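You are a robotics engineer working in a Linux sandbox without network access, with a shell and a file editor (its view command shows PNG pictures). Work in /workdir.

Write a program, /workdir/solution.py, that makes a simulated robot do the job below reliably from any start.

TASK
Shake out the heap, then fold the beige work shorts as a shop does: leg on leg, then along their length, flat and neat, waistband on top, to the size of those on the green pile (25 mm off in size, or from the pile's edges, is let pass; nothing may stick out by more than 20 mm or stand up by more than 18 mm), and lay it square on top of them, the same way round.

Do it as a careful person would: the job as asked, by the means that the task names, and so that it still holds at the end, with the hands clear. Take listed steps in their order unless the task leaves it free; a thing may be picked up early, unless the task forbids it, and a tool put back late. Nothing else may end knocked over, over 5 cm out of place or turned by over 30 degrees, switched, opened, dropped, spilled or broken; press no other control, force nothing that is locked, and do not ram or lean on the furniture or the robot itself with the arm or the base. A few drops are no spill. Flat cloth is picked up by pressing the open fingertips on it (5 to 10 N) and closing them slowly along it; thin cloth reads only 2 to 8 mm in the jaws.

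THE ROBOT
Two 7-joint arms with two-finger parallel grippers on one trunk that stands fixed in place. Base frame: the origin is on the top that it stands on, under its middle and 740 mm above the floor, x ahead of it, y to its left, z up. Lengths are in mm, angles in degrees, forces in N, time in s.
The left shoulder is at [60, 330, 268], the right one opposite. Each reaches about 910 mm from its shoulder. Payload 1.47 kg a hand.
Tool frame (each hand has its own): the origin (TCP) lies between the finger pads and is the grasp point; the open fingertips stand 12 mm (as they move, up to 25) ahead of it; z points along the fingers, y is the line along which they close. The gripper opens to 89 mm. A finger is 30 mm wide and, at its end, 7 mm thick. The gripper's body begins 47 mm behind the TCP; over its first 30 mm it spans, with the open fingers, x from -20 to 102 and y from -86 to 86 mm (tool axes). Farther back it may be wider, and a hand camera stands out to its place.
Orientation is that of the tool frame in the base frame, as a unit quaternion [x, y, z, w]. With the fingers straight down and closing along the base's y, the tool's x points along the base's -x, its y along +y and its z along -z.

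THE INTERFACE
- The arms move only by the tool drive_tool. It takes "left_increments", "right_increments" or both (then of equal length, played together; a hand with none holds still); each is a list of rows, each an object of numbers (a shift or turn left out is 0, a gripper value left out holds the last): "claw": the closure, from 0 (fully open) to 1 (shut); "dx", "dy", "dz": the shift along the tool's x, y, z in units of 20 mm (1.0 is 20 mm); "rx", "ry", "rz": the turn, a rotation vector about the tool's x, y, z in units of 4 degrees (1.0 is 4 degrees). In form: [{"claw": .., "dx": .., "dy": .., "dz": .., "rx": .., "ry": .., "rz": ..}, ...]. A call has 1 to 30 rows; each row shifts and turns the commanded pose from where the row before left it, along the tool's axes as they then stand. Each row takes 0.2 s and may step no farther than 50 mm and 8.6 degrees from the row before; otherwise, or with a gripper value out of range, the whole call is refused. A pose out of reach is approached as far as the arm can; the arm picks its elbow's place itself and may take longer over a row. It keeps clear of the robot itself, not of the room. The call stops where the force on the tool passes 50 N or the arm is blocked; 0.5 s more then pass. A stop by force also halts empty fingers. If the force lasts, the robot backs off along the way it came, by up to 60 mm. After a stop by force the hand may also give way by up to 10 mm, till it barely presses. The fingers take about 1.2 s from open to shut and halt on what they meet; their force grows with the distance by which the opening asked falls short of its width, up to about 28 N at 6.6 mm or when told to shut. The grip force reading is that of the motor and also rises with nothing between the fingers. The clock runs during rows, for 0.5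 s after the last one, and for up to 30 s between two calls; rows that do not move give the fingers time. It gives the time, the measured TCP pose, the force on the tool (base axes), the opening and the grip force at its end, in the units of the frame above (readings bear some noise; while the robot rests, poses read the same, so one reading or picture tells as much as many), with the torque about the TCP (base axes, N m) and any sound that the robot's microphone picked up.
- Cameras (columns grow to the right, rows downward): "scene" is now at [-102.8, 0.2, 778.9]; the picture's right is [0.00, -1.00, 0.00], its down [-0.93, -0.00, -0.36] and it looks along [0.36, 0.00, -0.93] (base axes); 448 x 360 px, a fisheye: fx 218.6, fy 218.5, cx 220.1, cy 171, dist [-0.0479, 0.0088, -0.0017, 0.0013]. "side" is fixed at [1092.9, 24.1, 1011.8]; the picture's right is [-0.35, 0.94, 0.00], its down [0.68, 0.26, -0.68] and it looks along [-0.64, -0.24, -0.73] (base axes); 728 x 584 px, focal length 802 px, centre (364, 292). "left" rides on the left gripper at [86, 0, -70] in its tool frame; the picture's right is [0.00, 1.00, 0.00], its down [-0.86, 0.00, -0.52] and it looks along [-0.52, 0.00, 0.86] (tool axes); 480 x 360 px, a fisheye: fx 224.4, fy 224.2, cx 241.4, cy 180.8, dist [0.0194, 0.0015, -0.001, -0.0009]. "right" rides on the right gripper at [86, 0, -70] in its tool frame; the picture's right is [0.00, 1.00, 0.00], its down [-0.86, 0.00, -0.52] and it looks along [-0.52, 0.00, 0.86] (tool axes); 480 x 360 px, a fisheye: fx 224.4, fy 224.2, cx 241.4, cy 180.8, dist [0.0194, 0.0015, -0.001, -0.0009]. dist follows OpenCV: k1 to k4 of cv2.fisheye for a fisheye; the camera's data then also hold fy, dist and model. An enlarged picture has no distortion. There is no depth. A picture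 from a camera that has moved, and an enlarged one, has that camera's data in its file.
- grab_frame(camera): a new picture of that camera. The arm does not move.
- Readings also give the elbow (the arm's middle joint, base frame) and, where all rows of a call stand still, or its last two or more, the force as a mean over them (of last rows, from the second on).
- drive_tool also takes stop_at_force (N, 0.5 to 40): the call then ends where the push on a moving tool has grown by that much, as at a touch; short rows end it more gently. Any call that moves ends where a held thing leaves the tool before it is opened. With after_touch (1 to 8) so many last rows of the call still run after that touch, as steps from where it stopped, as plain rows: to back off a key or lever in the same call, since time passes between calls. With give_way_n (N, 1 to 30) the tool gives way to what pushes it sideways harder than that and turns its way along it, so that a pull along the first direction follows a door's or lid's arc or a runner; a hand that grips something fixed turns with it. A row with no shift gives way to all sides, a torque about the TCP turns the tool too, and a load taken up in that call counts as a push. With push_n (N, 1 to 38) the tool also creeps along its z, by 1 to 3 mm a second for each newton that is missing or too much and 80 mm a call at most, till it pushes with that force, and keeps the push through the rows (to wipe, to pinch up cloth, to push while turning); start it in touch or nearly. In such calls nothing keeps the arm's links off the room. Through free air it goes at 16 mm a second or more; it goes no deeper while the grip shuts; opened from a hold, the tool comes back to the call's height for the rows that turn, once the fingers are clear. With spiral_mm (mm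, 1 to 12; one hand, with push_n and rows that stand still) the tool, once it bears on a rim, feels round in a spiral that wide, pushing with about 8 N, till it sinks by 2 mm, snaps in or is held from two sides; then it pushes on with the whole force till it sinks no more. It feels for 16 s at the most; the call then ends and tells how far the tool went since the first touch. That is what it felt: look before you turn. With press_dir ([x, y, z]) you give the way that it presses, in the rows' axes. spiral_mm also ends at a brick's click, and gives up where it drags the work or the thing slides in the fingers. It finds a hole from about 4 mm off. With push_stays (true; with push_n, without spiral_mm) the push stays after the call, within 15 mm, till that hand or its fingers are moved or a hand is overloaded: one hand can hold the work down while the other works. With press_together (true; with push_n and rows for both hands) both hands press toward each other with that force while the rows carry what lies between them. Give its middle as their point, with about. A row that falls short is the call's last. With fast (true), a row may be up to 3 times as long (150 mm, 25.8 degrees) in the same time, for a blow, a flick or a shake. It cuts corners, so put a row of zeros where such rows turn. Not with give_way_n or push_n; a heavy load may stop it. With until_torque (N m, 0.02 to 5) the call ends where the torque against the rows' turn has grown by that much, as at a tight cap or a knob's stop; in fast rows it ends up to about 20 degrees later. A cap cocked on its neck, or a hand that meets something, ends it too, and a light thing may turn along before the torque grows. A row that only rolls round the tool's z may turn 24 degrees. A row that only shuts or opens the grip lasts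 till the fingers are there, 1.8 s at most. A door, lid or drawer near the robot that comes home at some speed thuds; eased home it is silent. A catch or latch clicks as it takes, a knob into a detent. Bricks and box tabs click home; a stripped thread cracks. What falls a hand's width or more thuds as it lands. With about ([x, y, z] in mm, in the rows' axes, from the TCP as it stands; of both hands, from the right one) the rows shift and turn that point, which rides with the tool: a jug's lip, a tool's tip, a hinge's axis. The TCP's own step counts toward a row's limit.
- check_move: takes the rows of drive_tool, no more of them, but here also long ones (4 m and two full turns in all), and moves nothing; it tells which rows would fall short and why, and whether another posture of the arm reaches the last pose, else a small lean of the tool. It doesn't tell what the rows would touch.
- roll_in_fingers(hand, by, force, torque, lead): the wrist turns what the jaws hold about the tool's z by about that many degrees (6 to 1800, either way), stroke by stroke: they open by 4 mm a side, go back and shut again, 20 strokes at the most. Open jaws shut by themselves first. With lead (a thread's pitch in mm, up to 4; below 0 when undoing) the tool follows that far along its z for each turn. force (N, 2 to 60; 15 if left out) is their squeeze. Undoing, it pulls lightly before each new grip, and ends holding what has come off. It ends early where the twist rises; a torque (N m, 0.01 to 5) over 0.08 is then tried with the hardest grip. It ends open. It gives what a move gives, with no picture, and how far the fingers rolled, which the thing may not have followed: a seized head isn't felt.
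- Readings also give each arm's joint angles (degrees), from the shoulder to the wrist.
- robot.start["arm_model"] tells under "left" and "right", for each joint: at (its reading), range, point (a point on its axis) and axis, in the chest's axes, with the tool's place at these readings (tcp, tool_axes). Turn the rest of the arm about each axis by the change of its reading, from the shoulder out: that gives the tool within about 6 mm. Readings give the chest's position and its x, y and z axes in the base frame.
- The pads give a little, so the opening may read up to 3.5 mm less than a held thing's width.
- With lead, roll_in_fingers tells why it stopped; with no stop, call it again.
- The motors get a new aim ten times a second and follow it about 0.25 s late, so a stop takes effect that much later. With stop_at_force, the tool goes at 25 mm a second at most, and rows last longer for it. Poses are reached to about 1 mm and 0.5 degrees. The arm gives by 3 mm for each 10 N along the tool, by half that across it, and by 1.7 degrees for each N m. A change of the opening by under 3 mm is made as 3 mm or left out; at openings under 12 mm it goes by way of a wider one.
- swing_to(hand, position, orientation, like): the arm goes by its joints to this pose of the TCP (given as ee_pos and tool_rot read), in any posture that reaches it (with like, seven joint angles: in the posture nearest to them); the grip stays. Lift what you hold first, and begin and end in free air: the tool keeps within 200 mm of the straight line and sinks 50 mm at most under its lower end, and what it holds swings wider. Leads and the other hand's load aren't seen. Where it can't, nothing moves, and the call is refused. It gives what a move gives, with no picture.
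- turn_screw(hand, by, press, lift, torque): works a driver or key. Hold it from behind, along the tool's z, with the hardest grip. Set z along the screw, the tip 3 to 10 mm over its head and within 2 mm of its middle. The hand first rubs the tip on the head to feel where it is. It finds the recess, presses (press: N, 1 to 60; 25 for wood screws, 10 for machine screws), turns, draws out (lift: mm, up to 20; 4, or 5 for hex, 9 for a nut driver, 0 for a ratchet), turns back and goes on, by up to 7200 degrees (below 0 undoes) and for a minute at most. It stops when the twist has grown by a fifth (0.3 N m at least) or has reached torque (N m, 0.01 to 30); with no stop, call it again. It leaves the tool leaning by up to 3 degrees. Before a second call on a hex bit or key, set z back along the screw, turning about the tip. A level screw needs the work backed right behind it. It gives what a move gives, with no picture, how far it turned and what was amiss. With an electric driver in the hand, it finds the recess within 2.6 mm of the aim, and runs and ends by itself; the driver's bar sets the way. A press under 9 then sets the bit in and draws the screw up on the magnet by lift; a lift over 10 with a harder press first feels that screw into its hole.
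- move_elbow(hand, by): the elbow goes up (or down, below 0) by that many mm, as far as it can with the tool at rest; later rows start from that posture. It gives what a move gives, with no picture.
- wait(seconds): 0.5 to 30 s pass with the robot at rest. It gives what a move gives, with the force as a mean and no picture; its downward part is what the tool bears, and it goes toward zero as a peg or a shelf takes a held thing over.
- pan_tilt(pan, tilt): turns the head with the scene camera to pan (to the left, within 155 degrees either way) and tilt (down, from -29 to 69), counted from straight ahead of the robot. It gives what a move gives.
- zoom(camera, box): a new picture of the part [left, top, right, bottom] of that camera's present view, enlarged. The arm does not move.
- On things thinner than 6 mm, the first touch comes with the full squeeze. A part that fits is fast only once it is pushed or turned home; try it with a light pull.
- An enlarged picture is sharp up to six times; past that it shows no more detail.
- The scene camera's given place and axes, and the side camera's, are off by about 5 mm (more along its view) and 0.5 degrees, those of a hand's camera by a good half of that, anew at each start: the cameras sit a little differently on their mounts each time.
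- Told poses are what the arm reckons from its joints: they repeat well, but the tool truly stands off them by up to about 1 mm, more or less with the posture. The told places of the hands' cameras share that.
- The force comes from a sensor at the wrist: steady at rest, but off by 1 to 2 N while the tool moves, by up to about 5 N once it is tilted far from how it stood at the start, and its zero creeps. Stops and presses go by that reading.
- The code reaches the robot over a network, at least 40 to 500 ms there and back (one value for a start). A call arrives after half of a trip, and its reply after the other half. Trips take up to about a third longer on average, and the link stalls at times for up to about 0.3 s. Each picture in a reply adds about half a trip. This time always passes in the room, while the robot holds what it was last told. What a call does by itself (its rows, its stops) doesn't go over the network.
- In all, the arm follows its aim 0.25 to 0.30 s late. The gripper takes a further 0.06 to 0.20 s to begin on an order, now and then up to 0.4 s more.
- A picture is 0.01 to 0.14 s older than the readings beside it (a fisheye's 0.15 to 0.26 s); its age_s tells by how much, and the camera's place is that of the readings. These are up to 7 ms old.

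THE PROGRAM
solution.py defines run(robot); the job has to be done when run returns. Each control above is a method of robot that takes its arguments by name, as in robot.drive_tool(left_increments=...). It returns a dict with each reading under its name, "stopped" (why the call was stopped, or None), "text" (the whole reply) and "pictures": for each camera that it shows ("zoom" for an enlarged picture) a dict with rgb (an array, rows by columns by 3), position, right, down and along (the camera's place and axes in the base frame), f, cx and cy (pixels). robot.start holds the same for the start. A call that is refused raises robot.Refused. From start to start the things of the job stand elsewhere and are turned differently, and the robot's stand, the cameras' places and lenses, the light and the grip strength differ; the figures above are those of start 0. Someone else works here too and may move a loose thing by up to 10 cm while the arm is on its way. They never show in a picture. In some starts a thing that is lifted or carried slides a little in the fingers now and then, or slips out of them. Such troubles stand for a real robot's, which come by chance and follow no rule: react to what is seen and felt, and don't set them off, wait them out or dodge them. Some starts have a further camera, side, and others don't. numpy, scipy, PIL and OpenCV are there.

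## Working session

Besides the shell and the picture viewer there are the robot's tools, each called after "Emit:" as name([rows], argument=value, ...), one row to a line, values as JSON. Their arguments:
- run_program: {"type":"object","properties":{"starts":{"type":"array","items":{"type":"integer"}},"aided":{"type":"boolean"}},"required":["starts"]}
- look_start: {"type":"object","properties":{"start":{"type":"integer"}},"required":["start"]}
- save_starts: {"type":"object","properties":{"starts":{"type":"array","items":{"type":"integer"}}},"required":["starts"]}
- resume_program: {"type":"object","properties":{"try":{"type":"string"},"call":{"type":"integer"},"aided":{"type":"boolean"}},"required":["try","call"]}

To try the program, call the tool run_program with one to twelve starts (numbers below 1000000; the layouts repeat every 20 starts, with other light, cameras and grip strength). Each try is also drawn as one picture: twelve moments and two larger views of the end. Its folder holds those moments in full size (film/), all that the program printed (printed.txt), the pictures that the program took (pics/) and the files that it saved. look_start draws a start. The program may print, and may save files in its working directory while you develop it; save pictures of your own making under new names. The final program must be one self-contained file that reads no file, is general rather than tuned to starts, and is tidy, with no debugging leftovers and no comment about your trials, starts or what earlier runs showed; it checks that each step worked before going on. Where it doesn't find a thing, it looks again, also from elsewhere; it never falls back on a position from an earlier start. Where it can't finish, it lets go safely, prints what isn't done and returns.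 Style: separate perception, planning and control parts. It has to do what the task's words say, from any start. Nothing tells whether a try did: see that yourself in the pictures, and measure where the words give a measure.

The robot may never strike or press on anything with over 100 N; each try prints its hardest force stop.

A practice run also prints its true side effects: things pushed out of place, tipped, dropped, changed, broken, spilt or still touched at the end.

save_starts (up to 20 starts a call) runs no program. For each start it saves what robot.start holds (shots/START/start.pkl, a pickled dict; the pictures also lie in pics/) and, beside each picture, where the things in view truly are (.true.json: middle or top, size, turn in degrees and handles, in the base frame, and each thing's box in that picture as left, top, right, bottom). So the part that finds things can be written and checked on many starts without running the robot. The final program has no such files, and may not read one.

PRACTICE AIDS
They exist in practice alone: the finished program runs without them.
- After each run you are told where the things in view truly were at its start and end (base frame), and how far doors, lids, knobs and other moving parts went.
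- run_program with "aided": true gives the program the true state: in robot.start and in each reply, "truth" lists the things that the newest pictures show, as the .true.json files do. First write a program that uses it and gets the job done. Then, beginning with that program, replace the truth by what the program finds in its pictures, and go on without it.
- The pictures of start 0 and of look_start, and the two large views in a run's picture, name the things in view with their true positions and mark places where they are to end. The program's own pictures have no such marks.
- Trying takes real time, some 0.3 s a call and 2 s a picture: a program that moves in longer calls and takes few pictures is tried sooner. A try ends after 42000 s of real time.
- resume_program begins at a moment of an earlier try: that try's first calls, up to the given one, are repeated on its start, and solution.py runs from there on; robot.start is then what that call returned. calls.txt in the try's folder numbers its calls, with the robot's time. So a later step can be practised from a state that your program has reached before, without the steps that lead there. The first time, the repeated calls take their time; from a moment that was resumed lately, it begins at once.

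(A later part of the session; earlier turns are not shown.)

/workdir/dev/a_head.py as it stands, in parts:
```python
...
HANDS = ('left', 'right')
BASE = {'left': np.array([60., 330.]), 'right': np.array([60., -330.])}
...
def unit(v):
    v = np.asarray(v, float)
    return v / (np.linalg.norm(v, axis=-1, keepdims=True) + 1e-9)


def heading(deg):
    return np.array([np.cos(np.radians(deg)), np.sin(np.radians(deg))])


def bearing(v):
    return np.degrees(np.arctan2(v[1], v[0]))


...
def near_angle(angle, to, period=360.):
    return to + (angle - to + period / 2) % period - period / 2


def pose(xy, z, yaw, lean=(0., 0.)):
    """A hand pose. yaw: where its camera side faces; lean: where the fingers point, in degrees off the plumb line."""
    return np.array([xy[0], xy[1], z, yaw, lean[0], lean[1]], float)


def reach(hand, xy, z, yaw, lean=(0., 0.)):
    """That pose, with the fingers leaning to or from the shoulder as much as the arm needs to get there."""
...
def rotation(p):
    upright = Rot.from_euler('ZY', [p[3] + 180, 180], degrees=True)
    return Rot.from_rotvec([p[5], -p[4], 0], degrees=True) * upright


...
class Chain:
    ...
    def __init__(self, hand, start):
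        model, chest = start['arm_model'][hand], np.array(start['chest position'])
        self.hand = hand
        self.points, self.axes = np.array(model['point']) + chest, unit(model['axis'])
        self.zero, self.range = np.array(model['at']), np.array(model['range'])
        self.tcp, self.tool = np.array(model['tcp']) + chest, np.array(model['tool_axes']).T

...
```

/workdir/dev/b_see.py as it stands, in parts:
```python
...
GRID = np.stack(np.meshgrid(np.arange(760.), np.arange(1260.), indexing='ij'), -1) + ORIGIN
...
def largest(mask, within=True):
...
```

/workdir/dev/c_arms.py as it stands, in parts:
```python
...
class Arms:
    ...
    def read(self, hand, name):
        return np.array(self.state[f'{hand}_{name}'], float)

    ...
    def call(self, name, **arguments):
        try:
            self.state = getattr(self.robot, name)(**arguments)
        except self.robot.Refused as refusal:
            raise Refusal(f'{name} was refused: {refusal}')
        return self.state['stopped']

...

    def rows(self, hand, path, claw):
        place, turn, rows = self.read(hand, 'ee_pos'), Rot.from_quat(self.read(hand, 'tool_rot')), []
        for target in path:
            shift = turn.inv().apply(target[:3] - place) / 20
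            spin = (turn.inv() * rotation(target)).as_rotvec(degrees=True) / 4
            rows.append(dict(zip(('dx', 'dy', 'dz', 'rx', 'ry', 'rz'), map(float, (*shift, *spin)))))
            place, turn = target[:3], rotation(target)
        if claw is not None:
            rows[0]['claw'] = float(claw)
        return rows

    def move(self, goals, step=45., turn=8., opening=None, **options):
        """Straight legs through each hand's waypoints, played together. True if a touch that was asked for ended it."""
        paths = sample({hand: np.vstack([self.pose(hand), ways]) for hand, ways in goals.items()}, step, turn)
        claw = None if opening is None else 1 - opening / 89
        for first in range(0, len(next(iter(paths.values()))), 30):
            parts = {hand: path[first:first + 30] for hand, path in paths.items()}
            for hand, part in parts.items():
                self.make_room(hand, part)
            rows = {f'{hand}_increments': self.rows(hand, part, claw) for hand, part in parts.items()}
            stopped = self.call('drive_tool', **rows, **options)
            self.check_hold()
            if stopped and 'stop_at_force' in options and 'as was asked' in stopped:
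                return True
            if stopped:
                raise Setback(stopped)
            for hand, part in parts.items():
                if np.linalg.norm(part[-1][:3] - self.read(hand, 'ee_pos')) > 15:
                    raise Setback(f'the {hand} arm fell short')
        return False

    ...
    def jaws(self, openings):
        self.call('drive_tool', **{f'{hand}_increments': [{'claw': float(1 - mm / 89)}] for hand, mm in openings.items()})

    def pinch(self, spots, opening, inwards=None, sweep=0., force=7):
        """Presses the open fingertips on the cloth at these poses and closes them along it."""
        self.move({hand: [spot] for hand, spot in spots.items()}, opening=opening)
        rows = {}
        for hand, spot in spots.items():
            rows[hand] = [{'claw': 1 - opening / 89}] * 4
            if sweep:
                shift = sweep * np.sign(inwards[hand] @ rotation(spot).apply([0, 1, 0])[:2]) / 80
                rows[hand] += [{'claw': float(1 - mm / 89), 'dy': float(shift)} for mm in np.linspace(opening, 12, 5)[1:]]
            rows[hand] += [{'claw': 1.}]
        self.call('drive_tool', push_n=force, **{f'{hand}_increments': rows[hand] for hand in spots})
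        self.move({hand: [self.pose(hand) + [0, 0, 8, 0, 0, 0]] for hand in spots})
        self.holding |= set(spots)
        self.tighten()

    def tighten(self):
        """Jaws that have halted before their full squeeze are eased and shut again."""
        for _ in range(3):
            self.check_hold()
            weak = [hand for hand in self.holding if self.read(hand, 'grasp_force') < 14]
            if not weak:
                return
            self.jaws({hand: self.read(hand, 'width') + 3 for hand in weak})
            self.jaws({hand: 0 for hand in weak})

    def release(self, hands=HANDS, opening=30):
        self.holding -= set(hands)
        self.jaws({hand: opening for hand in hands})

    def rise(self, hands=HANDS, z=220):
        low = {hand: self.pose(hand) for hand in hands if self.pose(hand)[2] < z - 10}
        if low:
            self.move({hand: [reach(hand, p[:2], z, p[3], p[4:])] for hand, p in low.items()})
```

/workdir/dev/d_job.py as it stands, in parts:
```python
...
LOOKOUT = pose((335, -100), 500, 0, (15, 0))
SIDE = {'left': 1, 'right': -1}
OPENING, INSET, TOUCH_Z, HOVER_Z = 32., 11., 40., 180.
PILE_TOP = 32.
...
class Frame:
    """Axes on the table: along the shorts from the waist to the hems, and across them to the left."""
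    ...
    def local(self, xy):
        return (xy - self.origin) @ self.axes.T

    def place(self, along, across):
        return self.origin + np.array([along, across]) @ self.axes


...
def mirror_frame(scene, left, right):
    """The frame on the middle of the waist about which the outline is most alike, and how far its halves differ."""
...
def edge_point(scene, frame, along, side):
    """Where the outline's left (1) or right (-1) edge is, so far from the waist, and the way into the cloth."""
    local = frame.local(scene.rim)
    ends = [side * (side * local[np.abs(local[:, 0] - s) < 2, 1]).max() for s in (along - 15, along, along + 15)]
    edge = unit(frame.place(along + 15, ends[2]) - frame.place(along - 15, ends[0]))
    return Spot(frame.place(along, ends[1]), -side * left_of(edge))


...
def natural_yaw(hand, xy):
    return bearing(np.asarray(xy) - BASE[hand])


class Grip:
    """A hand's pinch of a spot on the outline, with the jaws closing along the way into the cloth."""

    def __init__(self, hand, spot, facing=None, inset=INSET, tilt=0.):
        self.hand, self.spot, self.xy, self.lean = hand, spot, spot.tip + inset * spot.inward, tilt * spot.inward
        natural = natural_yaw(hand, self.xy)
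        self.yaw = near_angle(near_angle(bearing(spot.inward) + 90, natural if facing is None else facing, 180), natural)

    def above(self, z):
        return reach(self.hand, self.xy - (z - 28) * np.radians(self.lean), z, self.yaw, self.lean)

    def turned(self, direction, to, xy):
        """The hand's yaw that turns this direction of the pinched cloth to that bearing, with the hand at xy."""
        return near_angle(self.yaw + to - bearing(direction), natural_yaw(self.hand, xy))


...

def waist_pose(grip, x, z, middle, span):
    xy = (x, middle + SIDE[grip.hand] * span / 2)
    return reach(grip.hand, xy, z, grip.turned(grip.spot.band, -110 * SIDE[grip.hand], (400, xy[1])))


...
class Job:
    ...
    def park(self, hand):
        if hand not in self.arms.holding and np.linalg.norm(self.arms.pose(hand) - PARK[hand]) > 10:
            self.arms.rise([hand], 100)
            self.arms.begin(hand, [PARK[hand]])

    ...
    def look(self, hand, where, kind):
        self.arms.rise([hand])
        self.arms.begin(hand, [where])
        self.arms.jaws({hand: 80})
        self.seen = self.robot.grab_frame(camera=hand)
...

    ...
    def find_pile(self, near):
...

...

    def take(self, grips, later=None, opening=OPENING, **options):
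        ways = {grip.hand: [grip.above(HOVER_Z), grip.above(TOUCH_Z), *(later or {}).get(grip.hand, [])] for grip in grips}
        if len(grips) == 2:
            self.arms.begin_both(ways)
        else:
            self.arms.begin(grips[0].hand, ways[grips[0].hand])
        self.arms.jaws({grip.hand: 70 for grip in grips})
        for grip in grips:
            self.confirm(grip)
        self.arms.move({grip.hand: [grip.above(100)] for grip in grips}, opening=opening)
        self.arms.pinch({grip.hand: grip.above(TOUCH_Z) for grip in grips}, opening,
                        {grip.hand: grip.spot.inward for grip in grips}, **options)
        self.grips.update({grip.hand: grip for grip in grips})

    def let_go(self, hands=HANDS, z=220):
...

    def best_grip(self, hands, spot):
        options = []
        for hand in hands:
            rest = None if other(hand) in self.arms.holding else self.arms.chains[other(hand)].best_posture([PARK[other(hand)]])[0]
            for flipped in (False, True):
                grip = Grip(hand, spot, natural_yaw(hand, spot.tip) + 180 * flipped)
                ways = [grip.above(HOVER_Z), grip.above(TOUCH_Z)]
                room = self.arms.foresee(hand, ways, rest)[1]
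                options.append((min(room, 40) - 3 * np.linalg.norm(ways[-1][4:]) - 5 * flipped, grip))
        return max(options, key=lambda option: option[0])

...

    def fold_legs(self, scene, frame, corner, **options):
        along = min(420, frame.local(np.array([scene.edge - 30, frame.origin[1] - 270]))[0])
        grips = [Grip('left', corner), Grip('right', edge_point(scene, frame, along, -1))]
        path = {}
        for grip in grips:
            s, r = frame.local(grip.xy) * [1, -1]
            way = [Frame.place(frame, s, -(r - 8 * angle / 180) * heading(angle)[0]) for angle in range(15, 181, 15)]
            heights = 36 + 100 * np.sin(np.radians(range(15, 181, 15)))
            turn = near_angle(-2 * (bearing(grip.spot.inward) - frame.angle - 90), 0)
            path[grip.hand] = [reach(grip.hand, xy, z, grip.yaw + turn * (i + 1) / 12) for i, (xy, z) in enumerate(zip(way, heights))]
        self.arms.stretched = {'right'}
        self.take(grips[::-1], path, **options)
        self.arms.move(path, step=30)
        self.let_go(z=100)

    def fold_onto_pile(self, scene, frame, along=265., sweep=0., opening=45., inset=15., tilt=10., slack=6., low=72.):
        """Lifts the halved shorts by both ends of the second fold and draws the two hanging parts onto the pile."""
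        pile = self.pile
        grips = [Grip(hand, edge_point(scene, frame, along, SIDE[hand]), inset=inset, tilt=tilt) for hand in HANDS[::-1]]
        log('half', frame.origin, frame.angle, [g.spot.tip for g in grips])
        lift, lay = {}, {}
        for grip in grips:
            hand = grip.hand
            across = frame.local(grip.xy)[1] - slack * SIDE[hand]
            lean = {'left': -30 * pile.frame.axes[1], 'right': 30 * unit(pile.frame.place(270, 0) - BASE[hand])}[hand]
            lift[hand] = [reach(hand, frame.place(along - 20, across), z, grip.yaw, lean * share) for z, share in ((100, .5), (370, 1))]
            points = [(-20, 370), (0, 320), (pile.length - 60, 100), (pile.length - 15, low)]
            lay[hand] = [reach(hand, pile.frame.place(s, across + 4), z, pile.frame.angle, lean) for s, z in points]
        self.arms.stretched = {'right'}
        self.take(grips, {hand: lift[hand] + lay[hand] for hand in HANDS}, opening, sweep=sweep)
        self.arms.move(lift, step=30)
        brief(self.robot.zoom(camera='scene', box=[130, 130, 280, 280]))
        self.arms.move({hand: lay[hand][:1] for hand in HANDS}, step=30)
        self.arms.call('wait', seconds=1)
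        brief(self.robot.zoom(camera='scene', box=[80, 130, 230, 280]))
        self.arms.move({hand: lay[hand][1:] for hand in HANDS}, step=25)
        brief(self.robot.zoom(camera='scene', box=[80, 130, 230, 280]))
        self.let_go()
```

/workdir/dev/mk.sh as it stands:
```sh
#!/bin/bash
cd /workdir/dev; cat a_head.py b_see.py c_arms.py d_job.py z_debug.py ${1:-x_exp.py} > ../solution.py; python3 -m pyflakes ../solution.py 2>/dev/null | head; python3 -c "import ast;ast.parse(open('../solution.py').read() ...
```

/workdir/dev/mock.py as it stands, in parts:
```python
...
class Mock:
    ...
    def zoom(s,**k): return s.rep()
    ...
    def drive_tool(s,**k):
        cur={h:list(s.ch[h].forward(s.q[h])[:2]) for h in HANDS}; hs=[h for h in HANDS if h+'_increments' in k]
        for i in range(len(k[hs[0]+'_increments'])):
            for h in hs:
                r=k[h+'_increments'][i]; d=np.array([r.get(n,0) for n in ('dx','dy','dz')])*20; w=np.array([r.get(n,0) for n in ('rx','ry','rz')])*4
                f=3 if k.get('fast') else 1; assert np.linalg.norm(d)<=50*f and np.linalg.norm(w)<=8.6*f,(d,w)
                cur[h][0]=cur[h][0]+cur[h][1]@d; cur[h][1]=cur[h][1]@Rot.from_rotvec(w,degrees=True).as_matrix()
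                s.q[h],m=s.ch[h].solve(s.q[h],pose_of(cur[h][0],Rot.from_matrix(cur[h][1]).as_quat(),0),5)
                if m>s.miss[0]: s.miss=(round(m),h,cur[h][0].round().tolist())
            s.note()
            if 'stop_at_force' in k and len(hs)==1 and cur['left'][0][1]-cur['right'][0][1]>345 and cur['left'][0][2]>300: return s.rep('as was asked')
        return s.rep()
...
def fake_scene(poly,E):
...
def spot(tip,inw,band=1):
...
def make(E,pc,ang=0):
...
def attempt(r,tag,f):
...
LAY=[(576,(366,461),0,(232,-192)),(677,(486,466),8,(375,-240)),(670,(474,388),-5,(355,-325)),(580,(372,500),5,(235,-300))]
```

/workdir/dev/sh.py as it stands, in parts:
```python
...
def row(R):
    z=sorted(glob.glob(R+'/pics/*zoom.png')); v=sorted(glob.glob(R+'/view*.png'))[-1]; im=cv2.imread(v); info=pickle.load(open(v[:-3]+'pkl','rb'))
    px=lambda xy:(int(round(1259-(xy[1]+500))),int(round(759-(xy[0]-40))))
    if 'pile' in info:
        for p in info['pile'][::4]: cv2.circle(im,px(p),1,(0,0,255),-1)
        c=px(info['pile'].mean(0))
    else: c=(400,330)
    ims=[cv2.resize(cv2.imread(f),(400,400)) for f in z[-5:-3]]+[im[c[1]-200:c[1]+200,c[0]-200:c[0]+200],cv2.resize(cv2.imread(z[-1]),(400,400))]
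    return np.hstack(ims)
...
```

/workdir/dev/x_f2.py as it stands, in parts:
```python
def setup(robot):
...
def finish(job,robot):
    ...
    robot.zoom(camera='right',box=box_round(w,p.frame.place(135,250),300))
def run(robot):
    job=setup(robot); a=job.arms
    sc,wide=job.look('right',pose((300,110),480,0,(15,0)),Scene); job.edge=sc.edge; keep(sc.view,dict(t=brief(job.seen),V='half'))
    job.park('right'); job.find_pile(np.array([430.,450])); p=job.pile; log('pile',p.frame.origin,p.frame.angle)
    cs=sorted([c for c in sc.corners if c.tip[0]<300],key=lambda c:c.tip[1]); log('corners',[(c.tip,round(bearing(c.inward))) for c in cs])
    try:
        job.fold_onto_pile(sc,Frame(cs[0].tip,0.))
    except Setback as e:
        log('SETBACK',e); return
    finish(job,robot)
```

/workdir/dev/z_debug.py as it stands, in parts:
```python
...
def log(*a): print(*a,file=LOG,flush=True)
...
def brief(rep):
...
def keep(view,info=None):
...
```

Emit:
resume_program(try="020_start10", call=123, aided=true)

```text
start 10: the program ran to its end; ended at 295 s after 42 calls; force stops 0; side effects: none; picture: runs/022_start10/film.png
truly, at the start (base frame, mm): beige work shorts middle [449.0, -259.0, 30.0], its own corners (two of the hem, then the upper outer ends) [[498.0, -248.0, 1.0], [453.0, -146.0, 1.0], [337.0, -169.0, 4.0], [366.0, -310.0, 3.0]], the middle of its top edge [398.0, -192.0, 1.0], 19% lying open
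truly, at the end (base frame, mm): beige work shorts middle [496.0, 393.0, 40.0], its own corners (two of the hem, then the upper outer ends) [[486.0, 580.0, 36.0], [394.0, 326.0, 33.0], [328.0, 396.0, 32.0], [326.0, 469.0, 35.0]], the middle of its top edge [361.0, 299.0, 39.0], 38% lying open; folded green shorts middle [480.0, 476.0, 8.0], turned 90.0 degrees; folded green shorts middle [472.0, 475.0, 24.0], turned 93.0 degrees
```

```bash
cd /workdir; R=$(ls -d runs/0* | tail -1); cut -c1-150 $R/log.txt | grep -v swing | tail -32; python3 dev/sh.py $R
```

```text
t=220.9 r=3 drive L[330, 470, 400, 0, 0, 0] F[ 0.3  0.2 -0.1] w29.6 g0 m232 R[300, 110, 480, 0, 15, 0] F[ 0.2 -0.6 -0.3] w80.3 g0 m67  | [7, -35, -22,
   own [[674, 275, 13], [673, 272, 2], [199, 167, 5], [206, 152, 12]] neck [234.0, -10.0, 14.0] open 0.48 top 39.0
t=230.8 r=11 drive L[321, 450, 480, 0, 15, 0] F[ 0.3 -0.1  0.1] w79.6 g0 m225 R[250, -335, 850, 0, 70, 0] F[ 1.2 -0.9  0.5] w80.3 g0 m49  | [2, -43, -
pile [333.5 313.4] 1.0
corners [(array([213.7,   1.5]), 41), (array([189.8, 165.9]), -29)]
half [213.7   1.5] 0.0 [array([478.7,   3.9]), array([478.7, 267.1])]
pair_room [  70.  -214.3   39.5] {'left': array([ 49. , -10.3, -45.1, 134.2,   3.2,  51.2,   9.7]), 'right': array([ 66.6,  13.4, -34.6, 112.3,  20.7,
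t=239.5 r=19 drive L[477, 278, 179, 7, 1, -10] F[ 0.4  0.2 -0.1] w69.4 g0 m232 R[480, -7, 180, 9, -2, 10] F[ 0.5 -0.2 -0.2] w70.6 g0 m105  | [46, -10,
confirm right [478.7   3.9] [ 0.3 -1.2]
confirm left [478.7 267.1] [ 0.2 -9.1]
t=245.0 r=24 drive L[479, 256, 101, 8, 1, -10] F[ 0.3  0.5 -0.2] w44.9 g0 m199 R[479, 5, 100, 9, -1, 10] F[ 0.  -0.4  0. ] w45.2 g0 m105  | [48, 3, -4
t=246.4 r=28 drive L[481, 245, 39, 8, 1, -9] F[ 0.5  0.  -0.2] w44.9 g0 m180 R[478, 15, 41, 9, -2, 10] F[ 0.4 -0.2  0. ] w45.2 g0 m105  | [46, 15, -35
t=250.2 r=61 drive L[483, 239, 28, 7, 2, -10] F[-0.3 -3.3  7.3] w8.2 g17 m180 R[478, 22, 27, 9, -1, 10] F[0.2 2.9 6.6] w8.2 g26 m105  | [44, 17, -33, 
t=251.4 r=74 drive L[482, 240, 32, 7, 1, -10] F[ 0.8 -4.8  0.9] w5.9 g12 m180 R[476, 22, 31, 9, -1, 10] F[0.4 4.8 0.1] w7.4 g24 m105  | [44, 16, -34, 
t=253.9 r=95 drive L[482, 237, 33, 7, 2, -10] F[ 0.1 -2.1 -0.1] w9.4 g3 m180 R[476, 20, 30, 9, -2, 10] F[0.1 2.9 0.1] w7.4 g24 m105  | [44, 16, -33, 1
t=255.5 r=109 drive L[482, 236, 34, 7, 2, -10] F[ 0.3 -3.9  1.4] w4.7 g16 m180 R[476, 20, 30, 9, -2, 10] F[0.2 3.4 0. ] w7.4 g24 m105  | [44, 16, -33,
t=258.9 r=138 drive L[458, 248, 368, 8, 0, -29] F[ 0.9 -2.2 -0.6] w3.9 g26 m262 R[459, 25, 368, 9, 19, 23] F[ 0.3  2.  -1.9] w5.9 g20 m26  | [42, -21,
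   own [[477, 265, 197], [538, 20, 46], [453, 89, 44], [418, 171, 107]] neck [409.0, 0.0, 118.0] open 0.16 top 373.0
t=262.9 r=167 drive L[310, 562, 369, 1, 1, -30] F[ 0.6 -1.2 -0.5] w3.9 g25 m315 R[315, 342, 370, 1, 19, 23] F[ 0.4  1.3 -1.8] w5.9 g20 m67  | [36, -37
t=264.8 r=180 wait L[311, 563, 369, 1, 1, -30] F[ 0.9 -2.2 -0.7] w3.9 g26 m315 R[315, 341, 371, 1, 19, 23] F[-0.1  1.8 -2. ] w5.9 g20 m68  | [36, -37,
   own [[331, 580, 199], [388, 329, 48], [310, 404, 48], [269, 485, 107]] neck [247.0, 315.0, 126.0] open 0.17 top 377.0
t=271.0 r=239 drive L[589, 567, 72, 0, 1, -30] F[ 0.6 -0.9  0. ] w3.9 g27 m183 R[593, 344, 73, 1, 38, 46] F[0.  0.3 1.2] w5.9 g20 m50  | [108, -62, -1
   own [[486, 580, 37], [394, 326, 33], [328, 396, 32], [327, 469, 36]] neck [364.0, 299.0, 43.0] open 0.38 top 85.0
t=274.0 r=276 drive L[589, 567, 72, 1, 1, -30] F[0.6 0.  0.3] w30.0 g0 m183 R[594, 343, 72, 1, 38, 46] F[ 1.3 -0.7  2.4] w29.6 g0 m49  | [108, -62, -1
t=276.0 r=320 drive L[589, 567, 221, 1, 1, -30] F[ 0.6  0.4 -0.1] w30.0 g0 m226 R[592, 343, 220, 1, 38, 46] F[ 1.3 -0.8  0.4] w30.0 g0 m98  | [109, -5
t=285.9 r=331 drive L[368, 453, 480, 0, 15, 0] F[0.5 0.3 0.2] w79.6 g0 m249 R[250, -335, 850, 0, 70, 0] F[ 1.7 -1.3  0.3] w30.0 g0 m48  | [13, -37, -2
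   own [[486, 580, 36], [394, 326, 33], [328, 396, 32], [326, 469, 35]] neck [361.0, 299.0, 39.0] open 0.38 top 90.0
{'name': 'beige work shorts', 'centre': [496.0, 393.0, 40.0], 'corners': [[590.0, 225.0, 2.0], [615.0, 605.0, 42.0], [317.0, 480.0, 45.0], [370.0, 277
t=293.6 r=341 drive L[368, 453, 480, 0, 15, 0] F[0.2 0.3 0.2] w79.6 g0 m249 R[467, 116, 70, 90, 0, 45] F[ 0.8 -0.3  0.4] w80.0 g0 m65  | [13, -37, -22
```

View /workdir/tmp/m.png

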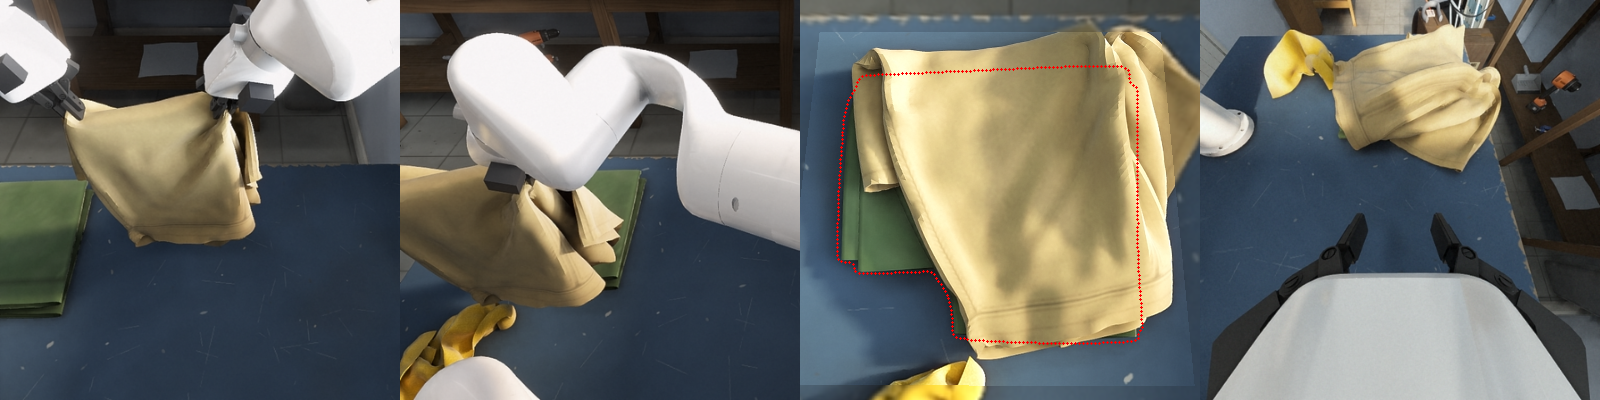

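```bash
cd /workdir; python3 - <<'E'
s=open('dev/c_arms.py').read()
s=s.replace("/ 80\n","/ 160\n").replace("np.linspace(opening, 12, 5)[1:]","np.linspace(opening, 12, 9)[1:]")
open('dev/c_arms.py','w').write(s)
s=open('dev/x_f2.py').read()
s=s.replace("Frame(cs[0].tip,0.))","Frame(cs[0].tip,0.),sweep=20,slack=18)")
open('dev/x_f2.py','w').write(s)
E
dev/mk.sh x_f2.py
```

```text
(no output)
```

Emit:
resume_program(try="020_start10", call=123, aided=true)

```text
start 10: the program ran to its end; ended at 290 s after 40 calls; force stops 0; side effects: none; picture: runs/023_start10/film.png
truly, at the start (base frame, mm): beige work shorts middle [449.0, -259.0, 30.0], its own corners (two of the hem, then the upper outer ends) [[498.0, -248.0, 1.0], [453.0, -146.0, 1.0], [337.0, -169.0, 4.0], [366.0, -310.0, 3.0]], the middle of its top edge [398.0, -192.0, 1.0], 19% lying open
truly, at the end (base frame, mm): beige work shorts middle [636.0, 350.0, 4.0], its own corners (two of the hem, then the upper outer ends) [[630.0, 485.0, 3.0], [609.0, 485.0, 42.0], [468.0, 413.0, 42.0], [490.0, 408.0, 47.0]], the middle of its top edge [489.0, 244.0, 12.0], 24% lying open; folded green shorts middle [480.0, 476.0, 8.0], turned 90.0 degrees; folded green shorts middle [472.0, 475.0, 24.0], turned 93.0 degrees
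```

```bash
cd /workdir; R=$(ls -d runs/0* | tail -1); cut -c1-140 $R/log.txt | grep -v swing | tail -n +12 | head -19; python3 dev/sh.py $R
```

```text
t=245.3 r=50 drive L[481, 245, 40, 7, 1, -10] F[ 0.6  0.3 -0.1] w44.9 g0 m182 R[476, 16, 40, 9, -2, 10] F[ 0.4 -0.1  0. ] w45.2 g0 m105  | [
t=249.7 r=197 drive L[485, 222, 31, 7, 1, -10] F[0.2 2.  7.7] w10.9 g24 m176 R[474, 40, 27, 9, -1, 10] F[ 0.7 -1.8  5.6] w7.0 g18 m105  | [4
t=250.9 r=235 drive L[483, 222, 35, 7, 1, -10] F[0.6 0.5 1.3] w9.8 g20 m176 R[472, 39, 31, 9, -2, 10] F[ 0.5 -0.5 -0.2] w6.6 g17 m105  | [46
t=254.5 r=359 drive L[458, 232, 370, 7, 1, -30] F[ 0.5  0.1 -1.3] w5.9 g12 m262 R[459, 36, 370, 9, 19, 23] F[ 0.4 -0.4 -1.3] w6.2 g17 m54  |
   own [[500, 262, 204], [469, 250, 184], [429, 161, 77], [407, 166, 106]] neck [399.0, 7.0, 118.0] open 0.14 top 376.0
t=258.6 r=467 drive L[309, 550, 369, 1, 0, -30] F[ 0.5  0.2 -1. ] w5.9 g11 m313 R[314, 352, 371, 1, 20, 24] F[ 0.6 -0.4 -1. ] w6.2 g16 m100 
t=260.5 r=515 wait L[309, 550, 369, 1, 0, -30] F[ 0.8  0.2 -0.8] w5.9 g11 m313 R[313, 352, 370, 1, 20, 24] F[ 0.8 -0.5 -1.4] w6.2 g16 m100  
   own [[354, 581, 205], [324, 569, 185], [293, 475, 76], [271, 481, 105]] neck [258.0, 324.0, 120.0] open 0.14 top 376.0
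t=266.1 r=699 drive L[590, 556, 72, 1, 1, -30] F[-0.4  0.4  1.4] w5.9 g11 m187 R[593, 357, 71, 1, 38, 47] F[ 0.5 -0.8  0.1] w6.2 g16 m70  | 
   own [[509, 589, 36], [473, 581, 46], [316, 471, 30], [324, 472, 42]] neck [361.0, 304.0, 49.0] open 0.32 top 84.0
t=268.3 r=787 drive L[589, 556, 71, 1, 1, -30] F[0.6 0.5 0.4] w30.0 g0 m187 R[593, 357, 73, 1, 38, 47] F[1.3 0.2 1.4] w30.0 g0 m70  | [108, 
t=270.9 r=859 drive L[590, 557, 220, 1, 1, -30] F[0.4 0.3 0.1] w30.0 g0 m232 R[594, 357, 220, 1, 44, 54] F[ 1.3 -0.3 -0.7] w30.4 g0 m34  | [
t=281.2 r=1005 drive L[368, 454, 479, 0, 15, 0] F[ 0.2  0.3 -0.5] w79.6 g0 m249 R[250, -335, 850, 0, 70, 0] F[ 1.4 -0.9  0.5] w30.4 g0 m49  
   own [[630, 485, 3], [609, 485, 42], [468, 413, 42], [490, 408, 47]] neck [489.0, 244.0, 12.0] open 0.24 top 61.0
{'name': 'beige work shorts', 'centre': [636.0, 350.0, 4.0], 'corners': [[742.0, 233.0, -31.0], [685.0, 495.0, -13.0], [468.0, 413.0, 42.0],
t=288.5 r=1014 drive L[368, 454, 479, 0, 15, 0] F[ 0.3  0.3 -0.4] w79.6 g0 m249 R[467, 116, 70, 90, 0, 45] F[ 0.7 -0.2  0.6] w79.6 g0 m66  |
```

View /workdir/tmp/m.png

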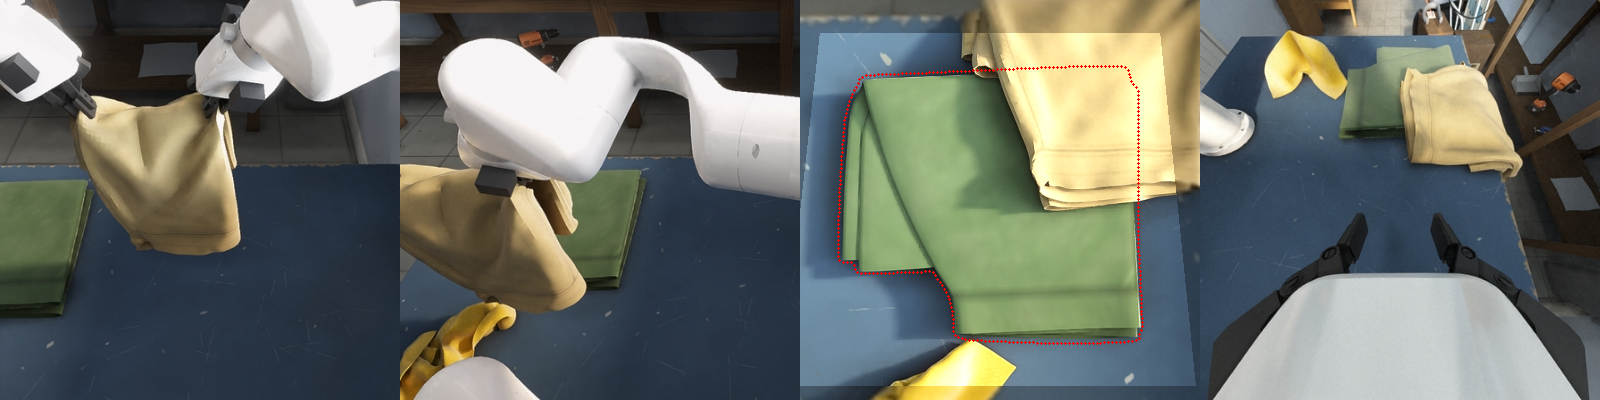

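```bash
cd /workdir; python3 - <<'E'
s=open('dev/c_arms.py').read()
i=s.index("    def pinch("); j=s.index("    def tighten(")
s=s[:i]+'''    def pinch(self, grips, force=7):
        """Presses the open fingertips on the cloth and closes them along it."""
        self.move({grip.hand: [grip.above(TOUCH_Z)] for grip in grips})
        rows = {}
        for grip in grips:
            opening, sweep = grip.bite.opening, grip.bite.sweep
            shift = sweep * np.sign(grip.spot.inward @ heading(grip.yaw - 90)) / 160
            closing = [{'claw': float(1 - mm / 89), 'dy': float(shift)} for mm in np.linspace(opening, 12, 9)[1:]]
            rows[f'{grip.hand}_increments'] = [{'claw': 1 - opening / 89}] * 4 + closing + [{'claw': 1.}]
        self.call('drive_tool', push_n=force, **rows)
        self.move({grip.hand: [self.pose(grip.hand) + [0, 0, 8, 0, 0, 0]] for grip in grips})
        self.holding |= {grip.hand for grip in grips}
        self.tighten()

'''+s[j:]
i=s.index("    def release(")
s=s[:i]+'''    def release(self, hands=HANDS, opening=40):
        """Opens the jaws and draws the fingers back out of the cloth."""
        self.holding -= set(hands)
        self.jaws({hand: opening for hand in hands})
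        poses = {hand: self.pose(hand) for hand in hands}
        self.move({hand: [p - np.r_[rotation(p).apply([0, 0, 70]), 0, 0, 0]] for hand, p in poses.items()}, step=20)

'''+s[s.index("    def rise("):]
s=s.replace("    def move(self, goals, step=45., turn=8., opening=None, **options):","    def move(self, goals, step=45., turn=8., **options):")
s=s.replace("        claw = None if opening is None else 1 - opening / 89\n","").replace("self.rows(hand, part, claw)","self.rows(hand, part)").replace("def rows(self, hand, path, claw):","def rows(self, hand, path):")
s=s.replace("        if claw is not None:\n            rows[0]['claw'] = float(claw)\n","")
open('dev/c_arms.py','w').write(s)

s=open('dev/d_job.py').read()
s=s.replace("OPENING, INSET, TOUCH_Z, HOVER_Z = 32., 11., 40., 180.","""TOUCH_Z, HOVER_Z = 40., 180.
Bite = namedtuple('Bite', 'opening inset sweep tilt')
NIP = Bite(32., 11., 0., 0.)""")
i=s.index("    def __init__(self, hand, spot, facing"); j=s.index("        natural = natural_yaw(hand, self.xy)")
s=s[:i]+'''    def __init__(self, hand, spot, bite=NIP, facing=None):
        self.hand, self.spot, self.bite = hand, spot, bite
        self.xy, self.lean = spot.tip + bite.inset * spot.inward, bite.tilt * spot.inward
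'''+s[j:]
s=s.replace("Grip(hand, spot, natural_yaw(hand, spot.tip) + 180 * flipped)","Grip(hand, spot, NIP, natural_yaw(hand, spot.tip) + 180 * flipped)")
s=s.replace("def take(self, grips, later=None, opening=OPENING, **options):","def take(self, grips, later=None):")
i=s.index("        self.arms.move({grip.hand: [grip.above(100)]"); j=s.index("        self.grips.update(")
s=s[:i]+'''        self.arms.jaws({grip.hand: grip.bite.opening for grip in grips})
        self.arms.pinch(grips)
'''+s[j:]
s=s.replace("corner, **options):","corner):").replace("self.take(grips[::-1], path, **options)","self.take(grips[::-1], path)")
i=s.index("    def fold_onto_pile")
s=s[:i]+'''    def stretch(self, direction, force):
        """Moves the left hand away from the right one till the cloth between them is taut."""
        self.arms.move({'left': [self.arms.pose('left') + np.r_[200 * direction, 0, 0, 0, 0]]}, step=10, stop_at_force=force)
        return np.linalg.norm(self.arms.pose('left')[:2] - self.arms.pose('right')[:2])

    def fold_onto_pile(self, scene, frame, bites, along=265., low=72., end=15.):
        """Lifts the halved shorts by both ends of the second fold and draws the two hanging parts onto the pile."""
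        pile = self.pile
        grips = [Grip(hand, edge_point(scene, frame, along, SIDE[hand]), bites[hand]) for hand in HANDS[::-1]]
        log('half', frame.origin, frame.angle, [g.spot.tip for g in grips])
        leans = {'left': -30 * pile.frame.axes[1], 'right': 30 * unit(pile.frame.place(270, 0) - BASE['right'])}

        def laying(span):
            right = bites['right'].inset + bites['right'].sweep + 10
            points = [(45, 385), (45, 335), (pile.length - 70, 120), (pile.length - end, low)]
            return {hand: [reach(hand, pile.frame.place(s, across), z, pile.frame.angle, leans[hand]) for s, z in points]
                    for hand, across in (('left', right + span), ('right', right))}

        lift = {}
        for grip in grips:
            across = frame.local(grip.xy)[1] - grip.bite.sweep * SIDE[grip.hand]
            lift[grip.hand] = [reach(grip.hand, frame.place(along - 10, across), z, frame.angle, leans[grip.hand] * share)
                               for z, share in ((100, .5), (385, 1))]
        self.arms.stretched = {'right'}
        self.take(grips, {hand: lift[hand] + laying(220)[hand] for hand in HANDS})
        self.arms.move(lift, step=30)
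        lay = laying(self.stretch(frame.axes[1], 2.5) - 4)
        brief(self.robot.zoom(camera='scene', box=[130, 130, 280, 280]))
        self.arms.move({hand: lay[hand][:1] for hand in HANDS}, step=30)
        self.arms.move({hand: lay[hand][1:] for hand in HANDS}, step=25)
        brief(self.robot.zoom(camera='scene', box=[80, 130, 230, 280]))
        self.let_go()
'''
open('dev/d_job.py','w').write(s)
s=open('dev/a_head.py').read()
s="from collections import namedtuple\n\n"+s
open('dev/a_head.py','w').write(s)
s=open('dev/x_f2.py').read()
s=s.replace("Frame(cs[0].tip,0.),sweep=20,slack=18)","Frame(cs[0].tip,0.),{'left':Bite(40.,12.,18.,10.),'right':Bite(32.,9.,10.,5.)})")
open('dev/x_f2.py','w').write(s)
s=open('dev/sh.py').read()
s=s.replace("z[-5:-3]","z[-4:-2]")
open('dev/sh.py','w').write(s)
E
python3 - <<'E'
exec(open('/workdir/dev/a_head.py').read())
print(rotation(pose((0,0),0,20)).apply([0,1,0]),heading(20-90))
E
dev/mk.sh x_f2.py
```

```text
[ 0.34202014 -0.93969262  0.        ] [ 0.34202014 -0.93969262]
```

Emit:
resume_program(try="020_start10", call=123, aided=true)

```text
start 10: the program ran to its end; ended at 303 s after 42 calls; force stops 0; side effects: none; picture: runs/024_start10/film.png
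truly, at the start (base frame, mm): beige work shorts middle [449.0, -259.0, 30.0], its own corners (two of the hem, then the upper outer ends) [[498.0, -248.0, 1.0], [453.0, -146.0, 1.0], [337.0, -169.0, 4.0], [366.0, -310.0, 3.0]], the middle of its top edge [398.0, -192.0, 1.0], 19% lying open
truly, at the end (base frame, mm): beige work shorts middle [507.0, 457.0, 43.0], its own corners (two of the hem, then the upper outer ends) [[543.0, 622.0, 33.0], [523.0, 613.0, 41.0], [366.0, 463.0, 38.0], [326.0, 496.0, 34.0]], the middle of its top edge [355.0, 340.0, 35.0], 34% lying open; folded green shorts middle [480.0, 476.0, 8.0], turned 90.0 degrees; folded green shorts middle [472.0, 475.0, 24.0], turned 93.0 degrees
```

```bash
cd /workdir; R=$(ls -d runs/0* | tail -1); cut -c1-140 $R/log.txt | grep -v swing | tail -n +12 | head -19; python3 dev/sh.py $R
```

```text
t=247.7 r=41 drive L[511, 256, 40, 17, 3, -10] F[0.4 0.1 0. ] w39.8 g0 m167 R[507, 16, 40, 1, 0, 5] F[ 0.6 -0.5  0.2] w32.4 g0 m105  | [53, 
t=251.8 r=113 drive L[519, 236, 30, 17, 4, -10] F[0.3 1.6 7.3] w5.5 g16 m163 R[508, 27, 28, 0, 0, 5] F[-0.5 -1.   6.2] w3.9 g26 m105  | [53,
t=253.6 r=164 drive L[516, 237, 35, 17, 3, -10] F[ 0.4 -0.2  1.1] w3.9 g26 m162 R[506, 27, 31, 0, 0, 5] F[ 0.7 -0.7  0. ] w3.5 g26 m105  | [
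t=257.2 r=265 drive L[498, 241, 385, 0, 0, -30] F[ 0.7 -0.2 -1. ] w3.5 g26 m251 R[497, 28, 385, 0, 19, 22] F[ 0.4 -0.2 -1.4] w3.5 g26 m67  |
t=260.3 r=334 drive L[498, 281, 384, 0, 0, -30] F[ 0.7 -0.9 -1.1] w3.5 g26 m257 R[497, 29, 384, 0, 19, 22] F[ 0.7  0.8 -1.4] w3.5 g26 m68 st
   own [[528, 305, 245], [511, 287, 236], [475, 141, 56], [455, 181, 93]] neck [433.0, 23.0, 103.0] open 0.14 top 387.0
t=264.4 r=402 drive L[375, 591, 384, 1, 0, -30] F[ 0.6 -0.2 -0.8] w3.5 g26 m306 R[378, 343, 386, 1, 22, 27] F[ 1.  -0.3 -0.9] w3.5 g26 m105 
t=268.8 r=532 drive L[589, 594, 73, 1, 1, -30] F[0.2 0.3 0.3] w3.5 g26 m177 R[592, 350, 74, 1, 37, 47] F[ 0.8 -1.2  0.8] w3.5 g26 m56  | [11
   own [[544, 622, 33], [523, 612, 43], [366, 462, 39], [327, 496, 38]] neck [356.0, 341.0, 35.0] open 0.33 top 80.0
t=271.2 r=613 drive L[589, 594, 73, 1, 1, -30] F[0.9 0.4 0.5] w39.8 g0 m178 R[592, 349, 72, 1, 37, 47] F[ 1.1 -0.6  0.2] w39.8 g0 m56  | [11
make_room right -8.08605378854736 62.57295237641176
t=276.5 r=751 drive L[588, 629, 134, 1, 1, -30] F[0.6 0.3 0. ] w39.8 g0 m181 R[554, 302, 107, 1, 37, 47] F[ 1.7 -0.7  0.4] w39.8 g0 m105  | 
make_room right -98.21744234427342 -5.953778402397649
t=282.8 r=757 drive L[588, 629, 220, 1, 4, -28] F[0.9 0.3 0.2] w39.8 g0 m180 R[555, 301, 220, 1, 37, 47] F[ 1.3 -0.8  0.3] w39.8 g0 m44  | [
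t=293.8 r=769 drive L[368, 454, 480, 0, 15, 0] F[0.4 0.2 0.2] w79.6 g0 m249 R[251, -335, 850, 0, 70, 0] F[ 1.7 -1.3  0.6] w39.8 g0 m49  | [1
   own [[543, 622, 33], [523, 613, 41], [366, 463, 38], [326, 496, 34]] neck [355.0, 340.0, 35.0] open 0.34 top 79.0
{'name': 'beige work shorts', 'centre': [507.0, 457.0, 43.0], 'corners': [[630.0, 342.0, 48.0], [628.0, 635.0, 37.0], [325.0, 505.0, 35.0], 
t=301.5 r=778 drive L[368, 453, 480, 0, 15, 0] F[0.1 0.2 0. ] w79.6 g0 m249 R[468, 116, 70, 90, 0, 45] F[0.8 0.1 0.1] w79.6 g0 m65  | [13, -
```

View /workdir/tmp/m.png

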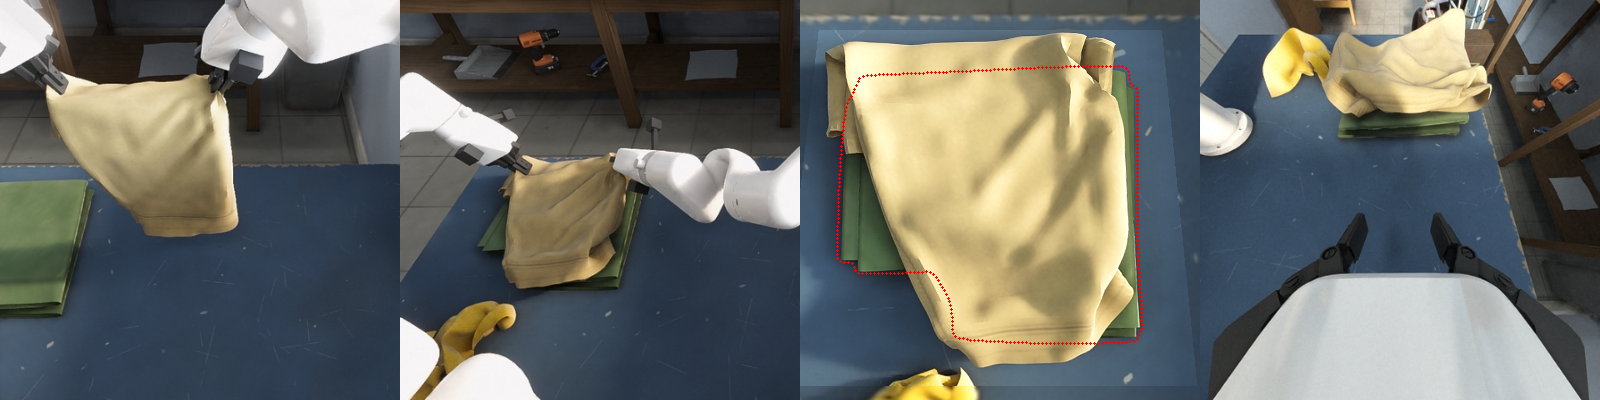

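```bash
cd /workdir; grep -E "^(corners|half)" runs/024_start10/log.txt; python3 - <<'E'
s=open('dev/d_job.py').read()
i=s.index("        path = {}\n        for grip in grips:\n            s, r ="); j=s.index("        self.arms.stretched = {'right'}\n        self.take(grips[::-1], path)")
s=s[:i]+'''        path = {grip.hand: turning_path(grip, frame) for grip in grips}
'''+s[j:]
s=s.replace('''def waist_pose(''','''def turning_path(grip, frame):
    """Over the frame's middle line, as a page is turned."""
    along, across = frame.local(grip.xy)
    turn = near_angle(-2 * (bearing(grip.spot.inward) - frame.angle - 90), 0)
    path = []
    for share in np.linspace(0, 1, 13)[1:]:
        cos, sin = heading(180 * share)
        xy = frame.place(along, (across + 6 * share) * cos)
        path.append(reach(grip.hand, xy, 34 + 6 * share - .88 * across * sin, grip.yaw + turn * share))
    return path


def waist_pose(''')
s=s.replace("along=265.","along=272.")
s=s.replace('''            right = bites['right'].inset + bites['right'].sweep + 10
''','''            right = 138 - span / 2
''')
open('dev/d_job.py','w').write(s)
s=open('dev/x_f2.py').read()
i=s.index("def run(robot)")
s=s[:i]+'''def run(robot):
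    job=setup(robot); a=job.arms
    job.park('left'); sc,wide=job.look('right',LOOKOUT,Scene); job.edge=sc.edge; keep(sc.view,dict(t=brief(job.seen),V='flat'))
    job.find_pile(GRID[largest(sc.colours['green'])].mean(0)); p=job.pile; log('pile',p.frame.origin,p.frame.angle); job.park('left')
    cs=sorted([c for c in sc.corners if c.tip[0]<300],key=lambda c:c.tip[1]); r,l=cs[0],cs[-1]; fr,miss=mirror_frame(sc,l.tip,r.tip); log('pair',l.tip,r.tip,fr.origin,fr.angle,miss)
    try:
        log('F1'); job.fold_legs(sc,fr,r); job.park('left')
        sc,wide=job.look('right',pose((300,110),480,0,(15,0)),Scene); keep(sc.view,dict(t=brief(job.seen),V='half'))
        log('F2'); job.fold_onto_pile(sc,fr,{'left':Bite(42.,13.,19.,10.),'right':Bite(32.,10.,10.,5.)})
    except Setback as e:
        log('SETBACK',e); return
    finish(job,robot)
'''
open('dev/x_f2.py','w').write(s)
E
cat > tmp/k3.py <<'E'
exec(open('/workdir/dev/mock.py').read())
for E,pc,ang,B in LAY:
    print('==',E,pc)
    r,j=make(E,pc,ang)
    c=min(-15,j.pile.frame.origin[1]-305); x=max(E-475,60+np.sqrt(210**2-(158+c)**2))-10; print(x,c)
    half=[(0,183),(130,240),(440,285),(466,20),(277,0)]
    sc=fake_scene([(x+a,c+b) for a,b in half]+[(x+a,c-b) for a,b in half[::-1]],E); fr=Frame(np.array([x,c]),0)
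    attempt(r,'F1',lambda:j.fold_legs(sc,fr,spot((x,c-183),33)))
    sc=fake_scene([(x+a,c+b) for a,b in half]+[(x,c)],E)
    attempt(r,'F2',lambda:j.fold_onto_pile(sc,fr,{'left':Bite(42.,13.,19.,10.),'right':Bite(32.,10.,10.,5.)})); print(j.arms.pose('right'),r.q['right'])
E
sed -i "s/cur\['left'\]\[0\]\[1\]-cur\['right'\]\[0\]\[1\]>345 and/cur['left'][0][1]-cur['right'][0][1]>(345 if cur['left'][0][2]>450 else 225) and/" dev/mock.py; python3 tmp/k3.py; dev/mk.sh x_f2.py
```

```text
corners [(array([242., -10.]), 78), (array([213.6,   1.6]), 41), (array([189.6, 165.6]), -28)]
half [242. -10.] 0.0 [array([507.,   8.]), array([507. , 272.1])]
== 576 (366, 461)
203.78881623837282 -15
    pair_room [70. 70. 32.] {'left': array([ 35.,  22.,  44., 104., -17.,  61.,  28.]), 'right': array([ 53.,  10., -48., 117.,   9.,  57.,   8.])}
F1 L 78 R 80 gap 68 miss 0
    pair_room [70. 44. 20.] {'left': array([ 50., -11., -43., 135.,   3.,  50.,  13.]), 'right': array([ 35.,  10.,  -0., 113.,   5.,  54.,  30.])}
F2 L 135 R 44 gap 47 miss 0
[468. 298. 220.  -0.  17.  25.] [ 41.  39.  22.  78. -23.  37.  70.]
== 677 (486, 466)
204.92457601494414 -16.23125962826009
    pair_room [70. 46. 32.] {'left': array([ 35.,  22.,  44., 103., -17.,  62.,  28.]), 'right': array([ 4., 21., -0., 98.,  0., 61., 12.])}
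F1 L 79 R 46 gap 70 miss 0
    pair_room [ 70. -25.  18.] {'left': array([ 51., -11., -44., 135.,   3.,  50.,  14.]), 'right': array([ 70.,  13., -37., 113.,  14.,  55.,  24.])}
    make_room right 8.463447310200593 26.274505418338656
    make_room right 14.04353690050856 23.592103747984538
F2 L 137 R (11, [625.0, 350.0, 72.0], [48, 90, 5, 27, -20, 3, 56]) gap 47 miss 0
[586. 304. 220.   8.  39.  46.] [ 49.  49.  -3.  77. -31.  -6.  72.]
== 670 (474, 388)
238.09873201225594 -64.62512642374543
    pair_room [70. 34. 21.] {'left': array([ 48.,  31.,  31.,  87., -17.,  66.,  25.]), 'right': array([-0., 24., -0., 94.,  0., 63.,  8.])}
F1 L 84 R 34 gap 56 miss 0
    pair_room [70. 38. 19.] {'left': array([102., -13., -88., 127.,  -5.,  50.,  25.]), 'right': array([ 29.,  11.,  -0., 113.,   5.,  55.,  24.])}
F2 L 132 R 38 gap 47 miss 0
[559. 218. 220.  -5.  21.  21.] [ 33.  37.  20.  81. -21.  36.  65.]
== 580 (372, 500)
203.78881623837282 -15
    pair_room [70. 70. 32.] {'left': array([ 35.,  22.,  44., 104., -17.,  61.,  28.]), 'right': array([ 50.,  11., -46., 116.,   9.,  57.,   8.])}
F1 L 78 R 80 gap 70 miss 0
    pair_room [70. 44. 20.] {'left': array([ 50., -11., -43., 135.,   3.,  50.,  13.]), 'right': array([ 35.,  10.,  -0., 113.,   5.,  54.,  30.])}
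F2 L 135 R 44 gap 47 miss 0
[478. 335. 220.   5.  25.  38.] [ 46.  41.  15.  82. -29.  15.  73.]
```

Emit:
resume_program(try="017_start10", call=93, aided=true)

```text
start 10: the program ran to its end; ended at 282 s after 57 calls; force stops 0; side effects: none; picture: runs/025_start10/film.png
truly, at the start (base frame, mm): beige work shorts middle [449.0, -259.0, 30.0], its own corners (two of the hem, then the upper outer ends) [[498.0, -248.0, 1.0], [453.0, -146.0, 1.0], [337.0, -169.0, 4.0], [366.0, -310.0, 3.0]], the middle of its top edge [398.0, -192.0, 1.0], 19% lying open
truly, at the end (base frame, mm): beige work shorts middle [504.0, 405.0, 43.0], its own corners (two of the hem, then the upper outer ends) [[529.0, 614.0, 37.0], [457.0, 330.0, 34.0], [400.0, 364.0, 36.0], [339.0, 477.0, 43.0]], the middle of its top edge [369.0, 317.0, 79.0], 37% lying open; folded green shorts middle [472.0, 475.0, 24.0], turned 93.0 degrees; folded green shorts middle [480.0, 476.0, 8.0], turned 90.0 degrees; duster middle [216.0, 554.0, 19.0], its own corners [[302.0, 502.0, 7.0], [230.0, 561.0, 1.0], [246.0, 603.0, 25.0], [134.0, 445.0, 2.0]], 29% lying open
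```

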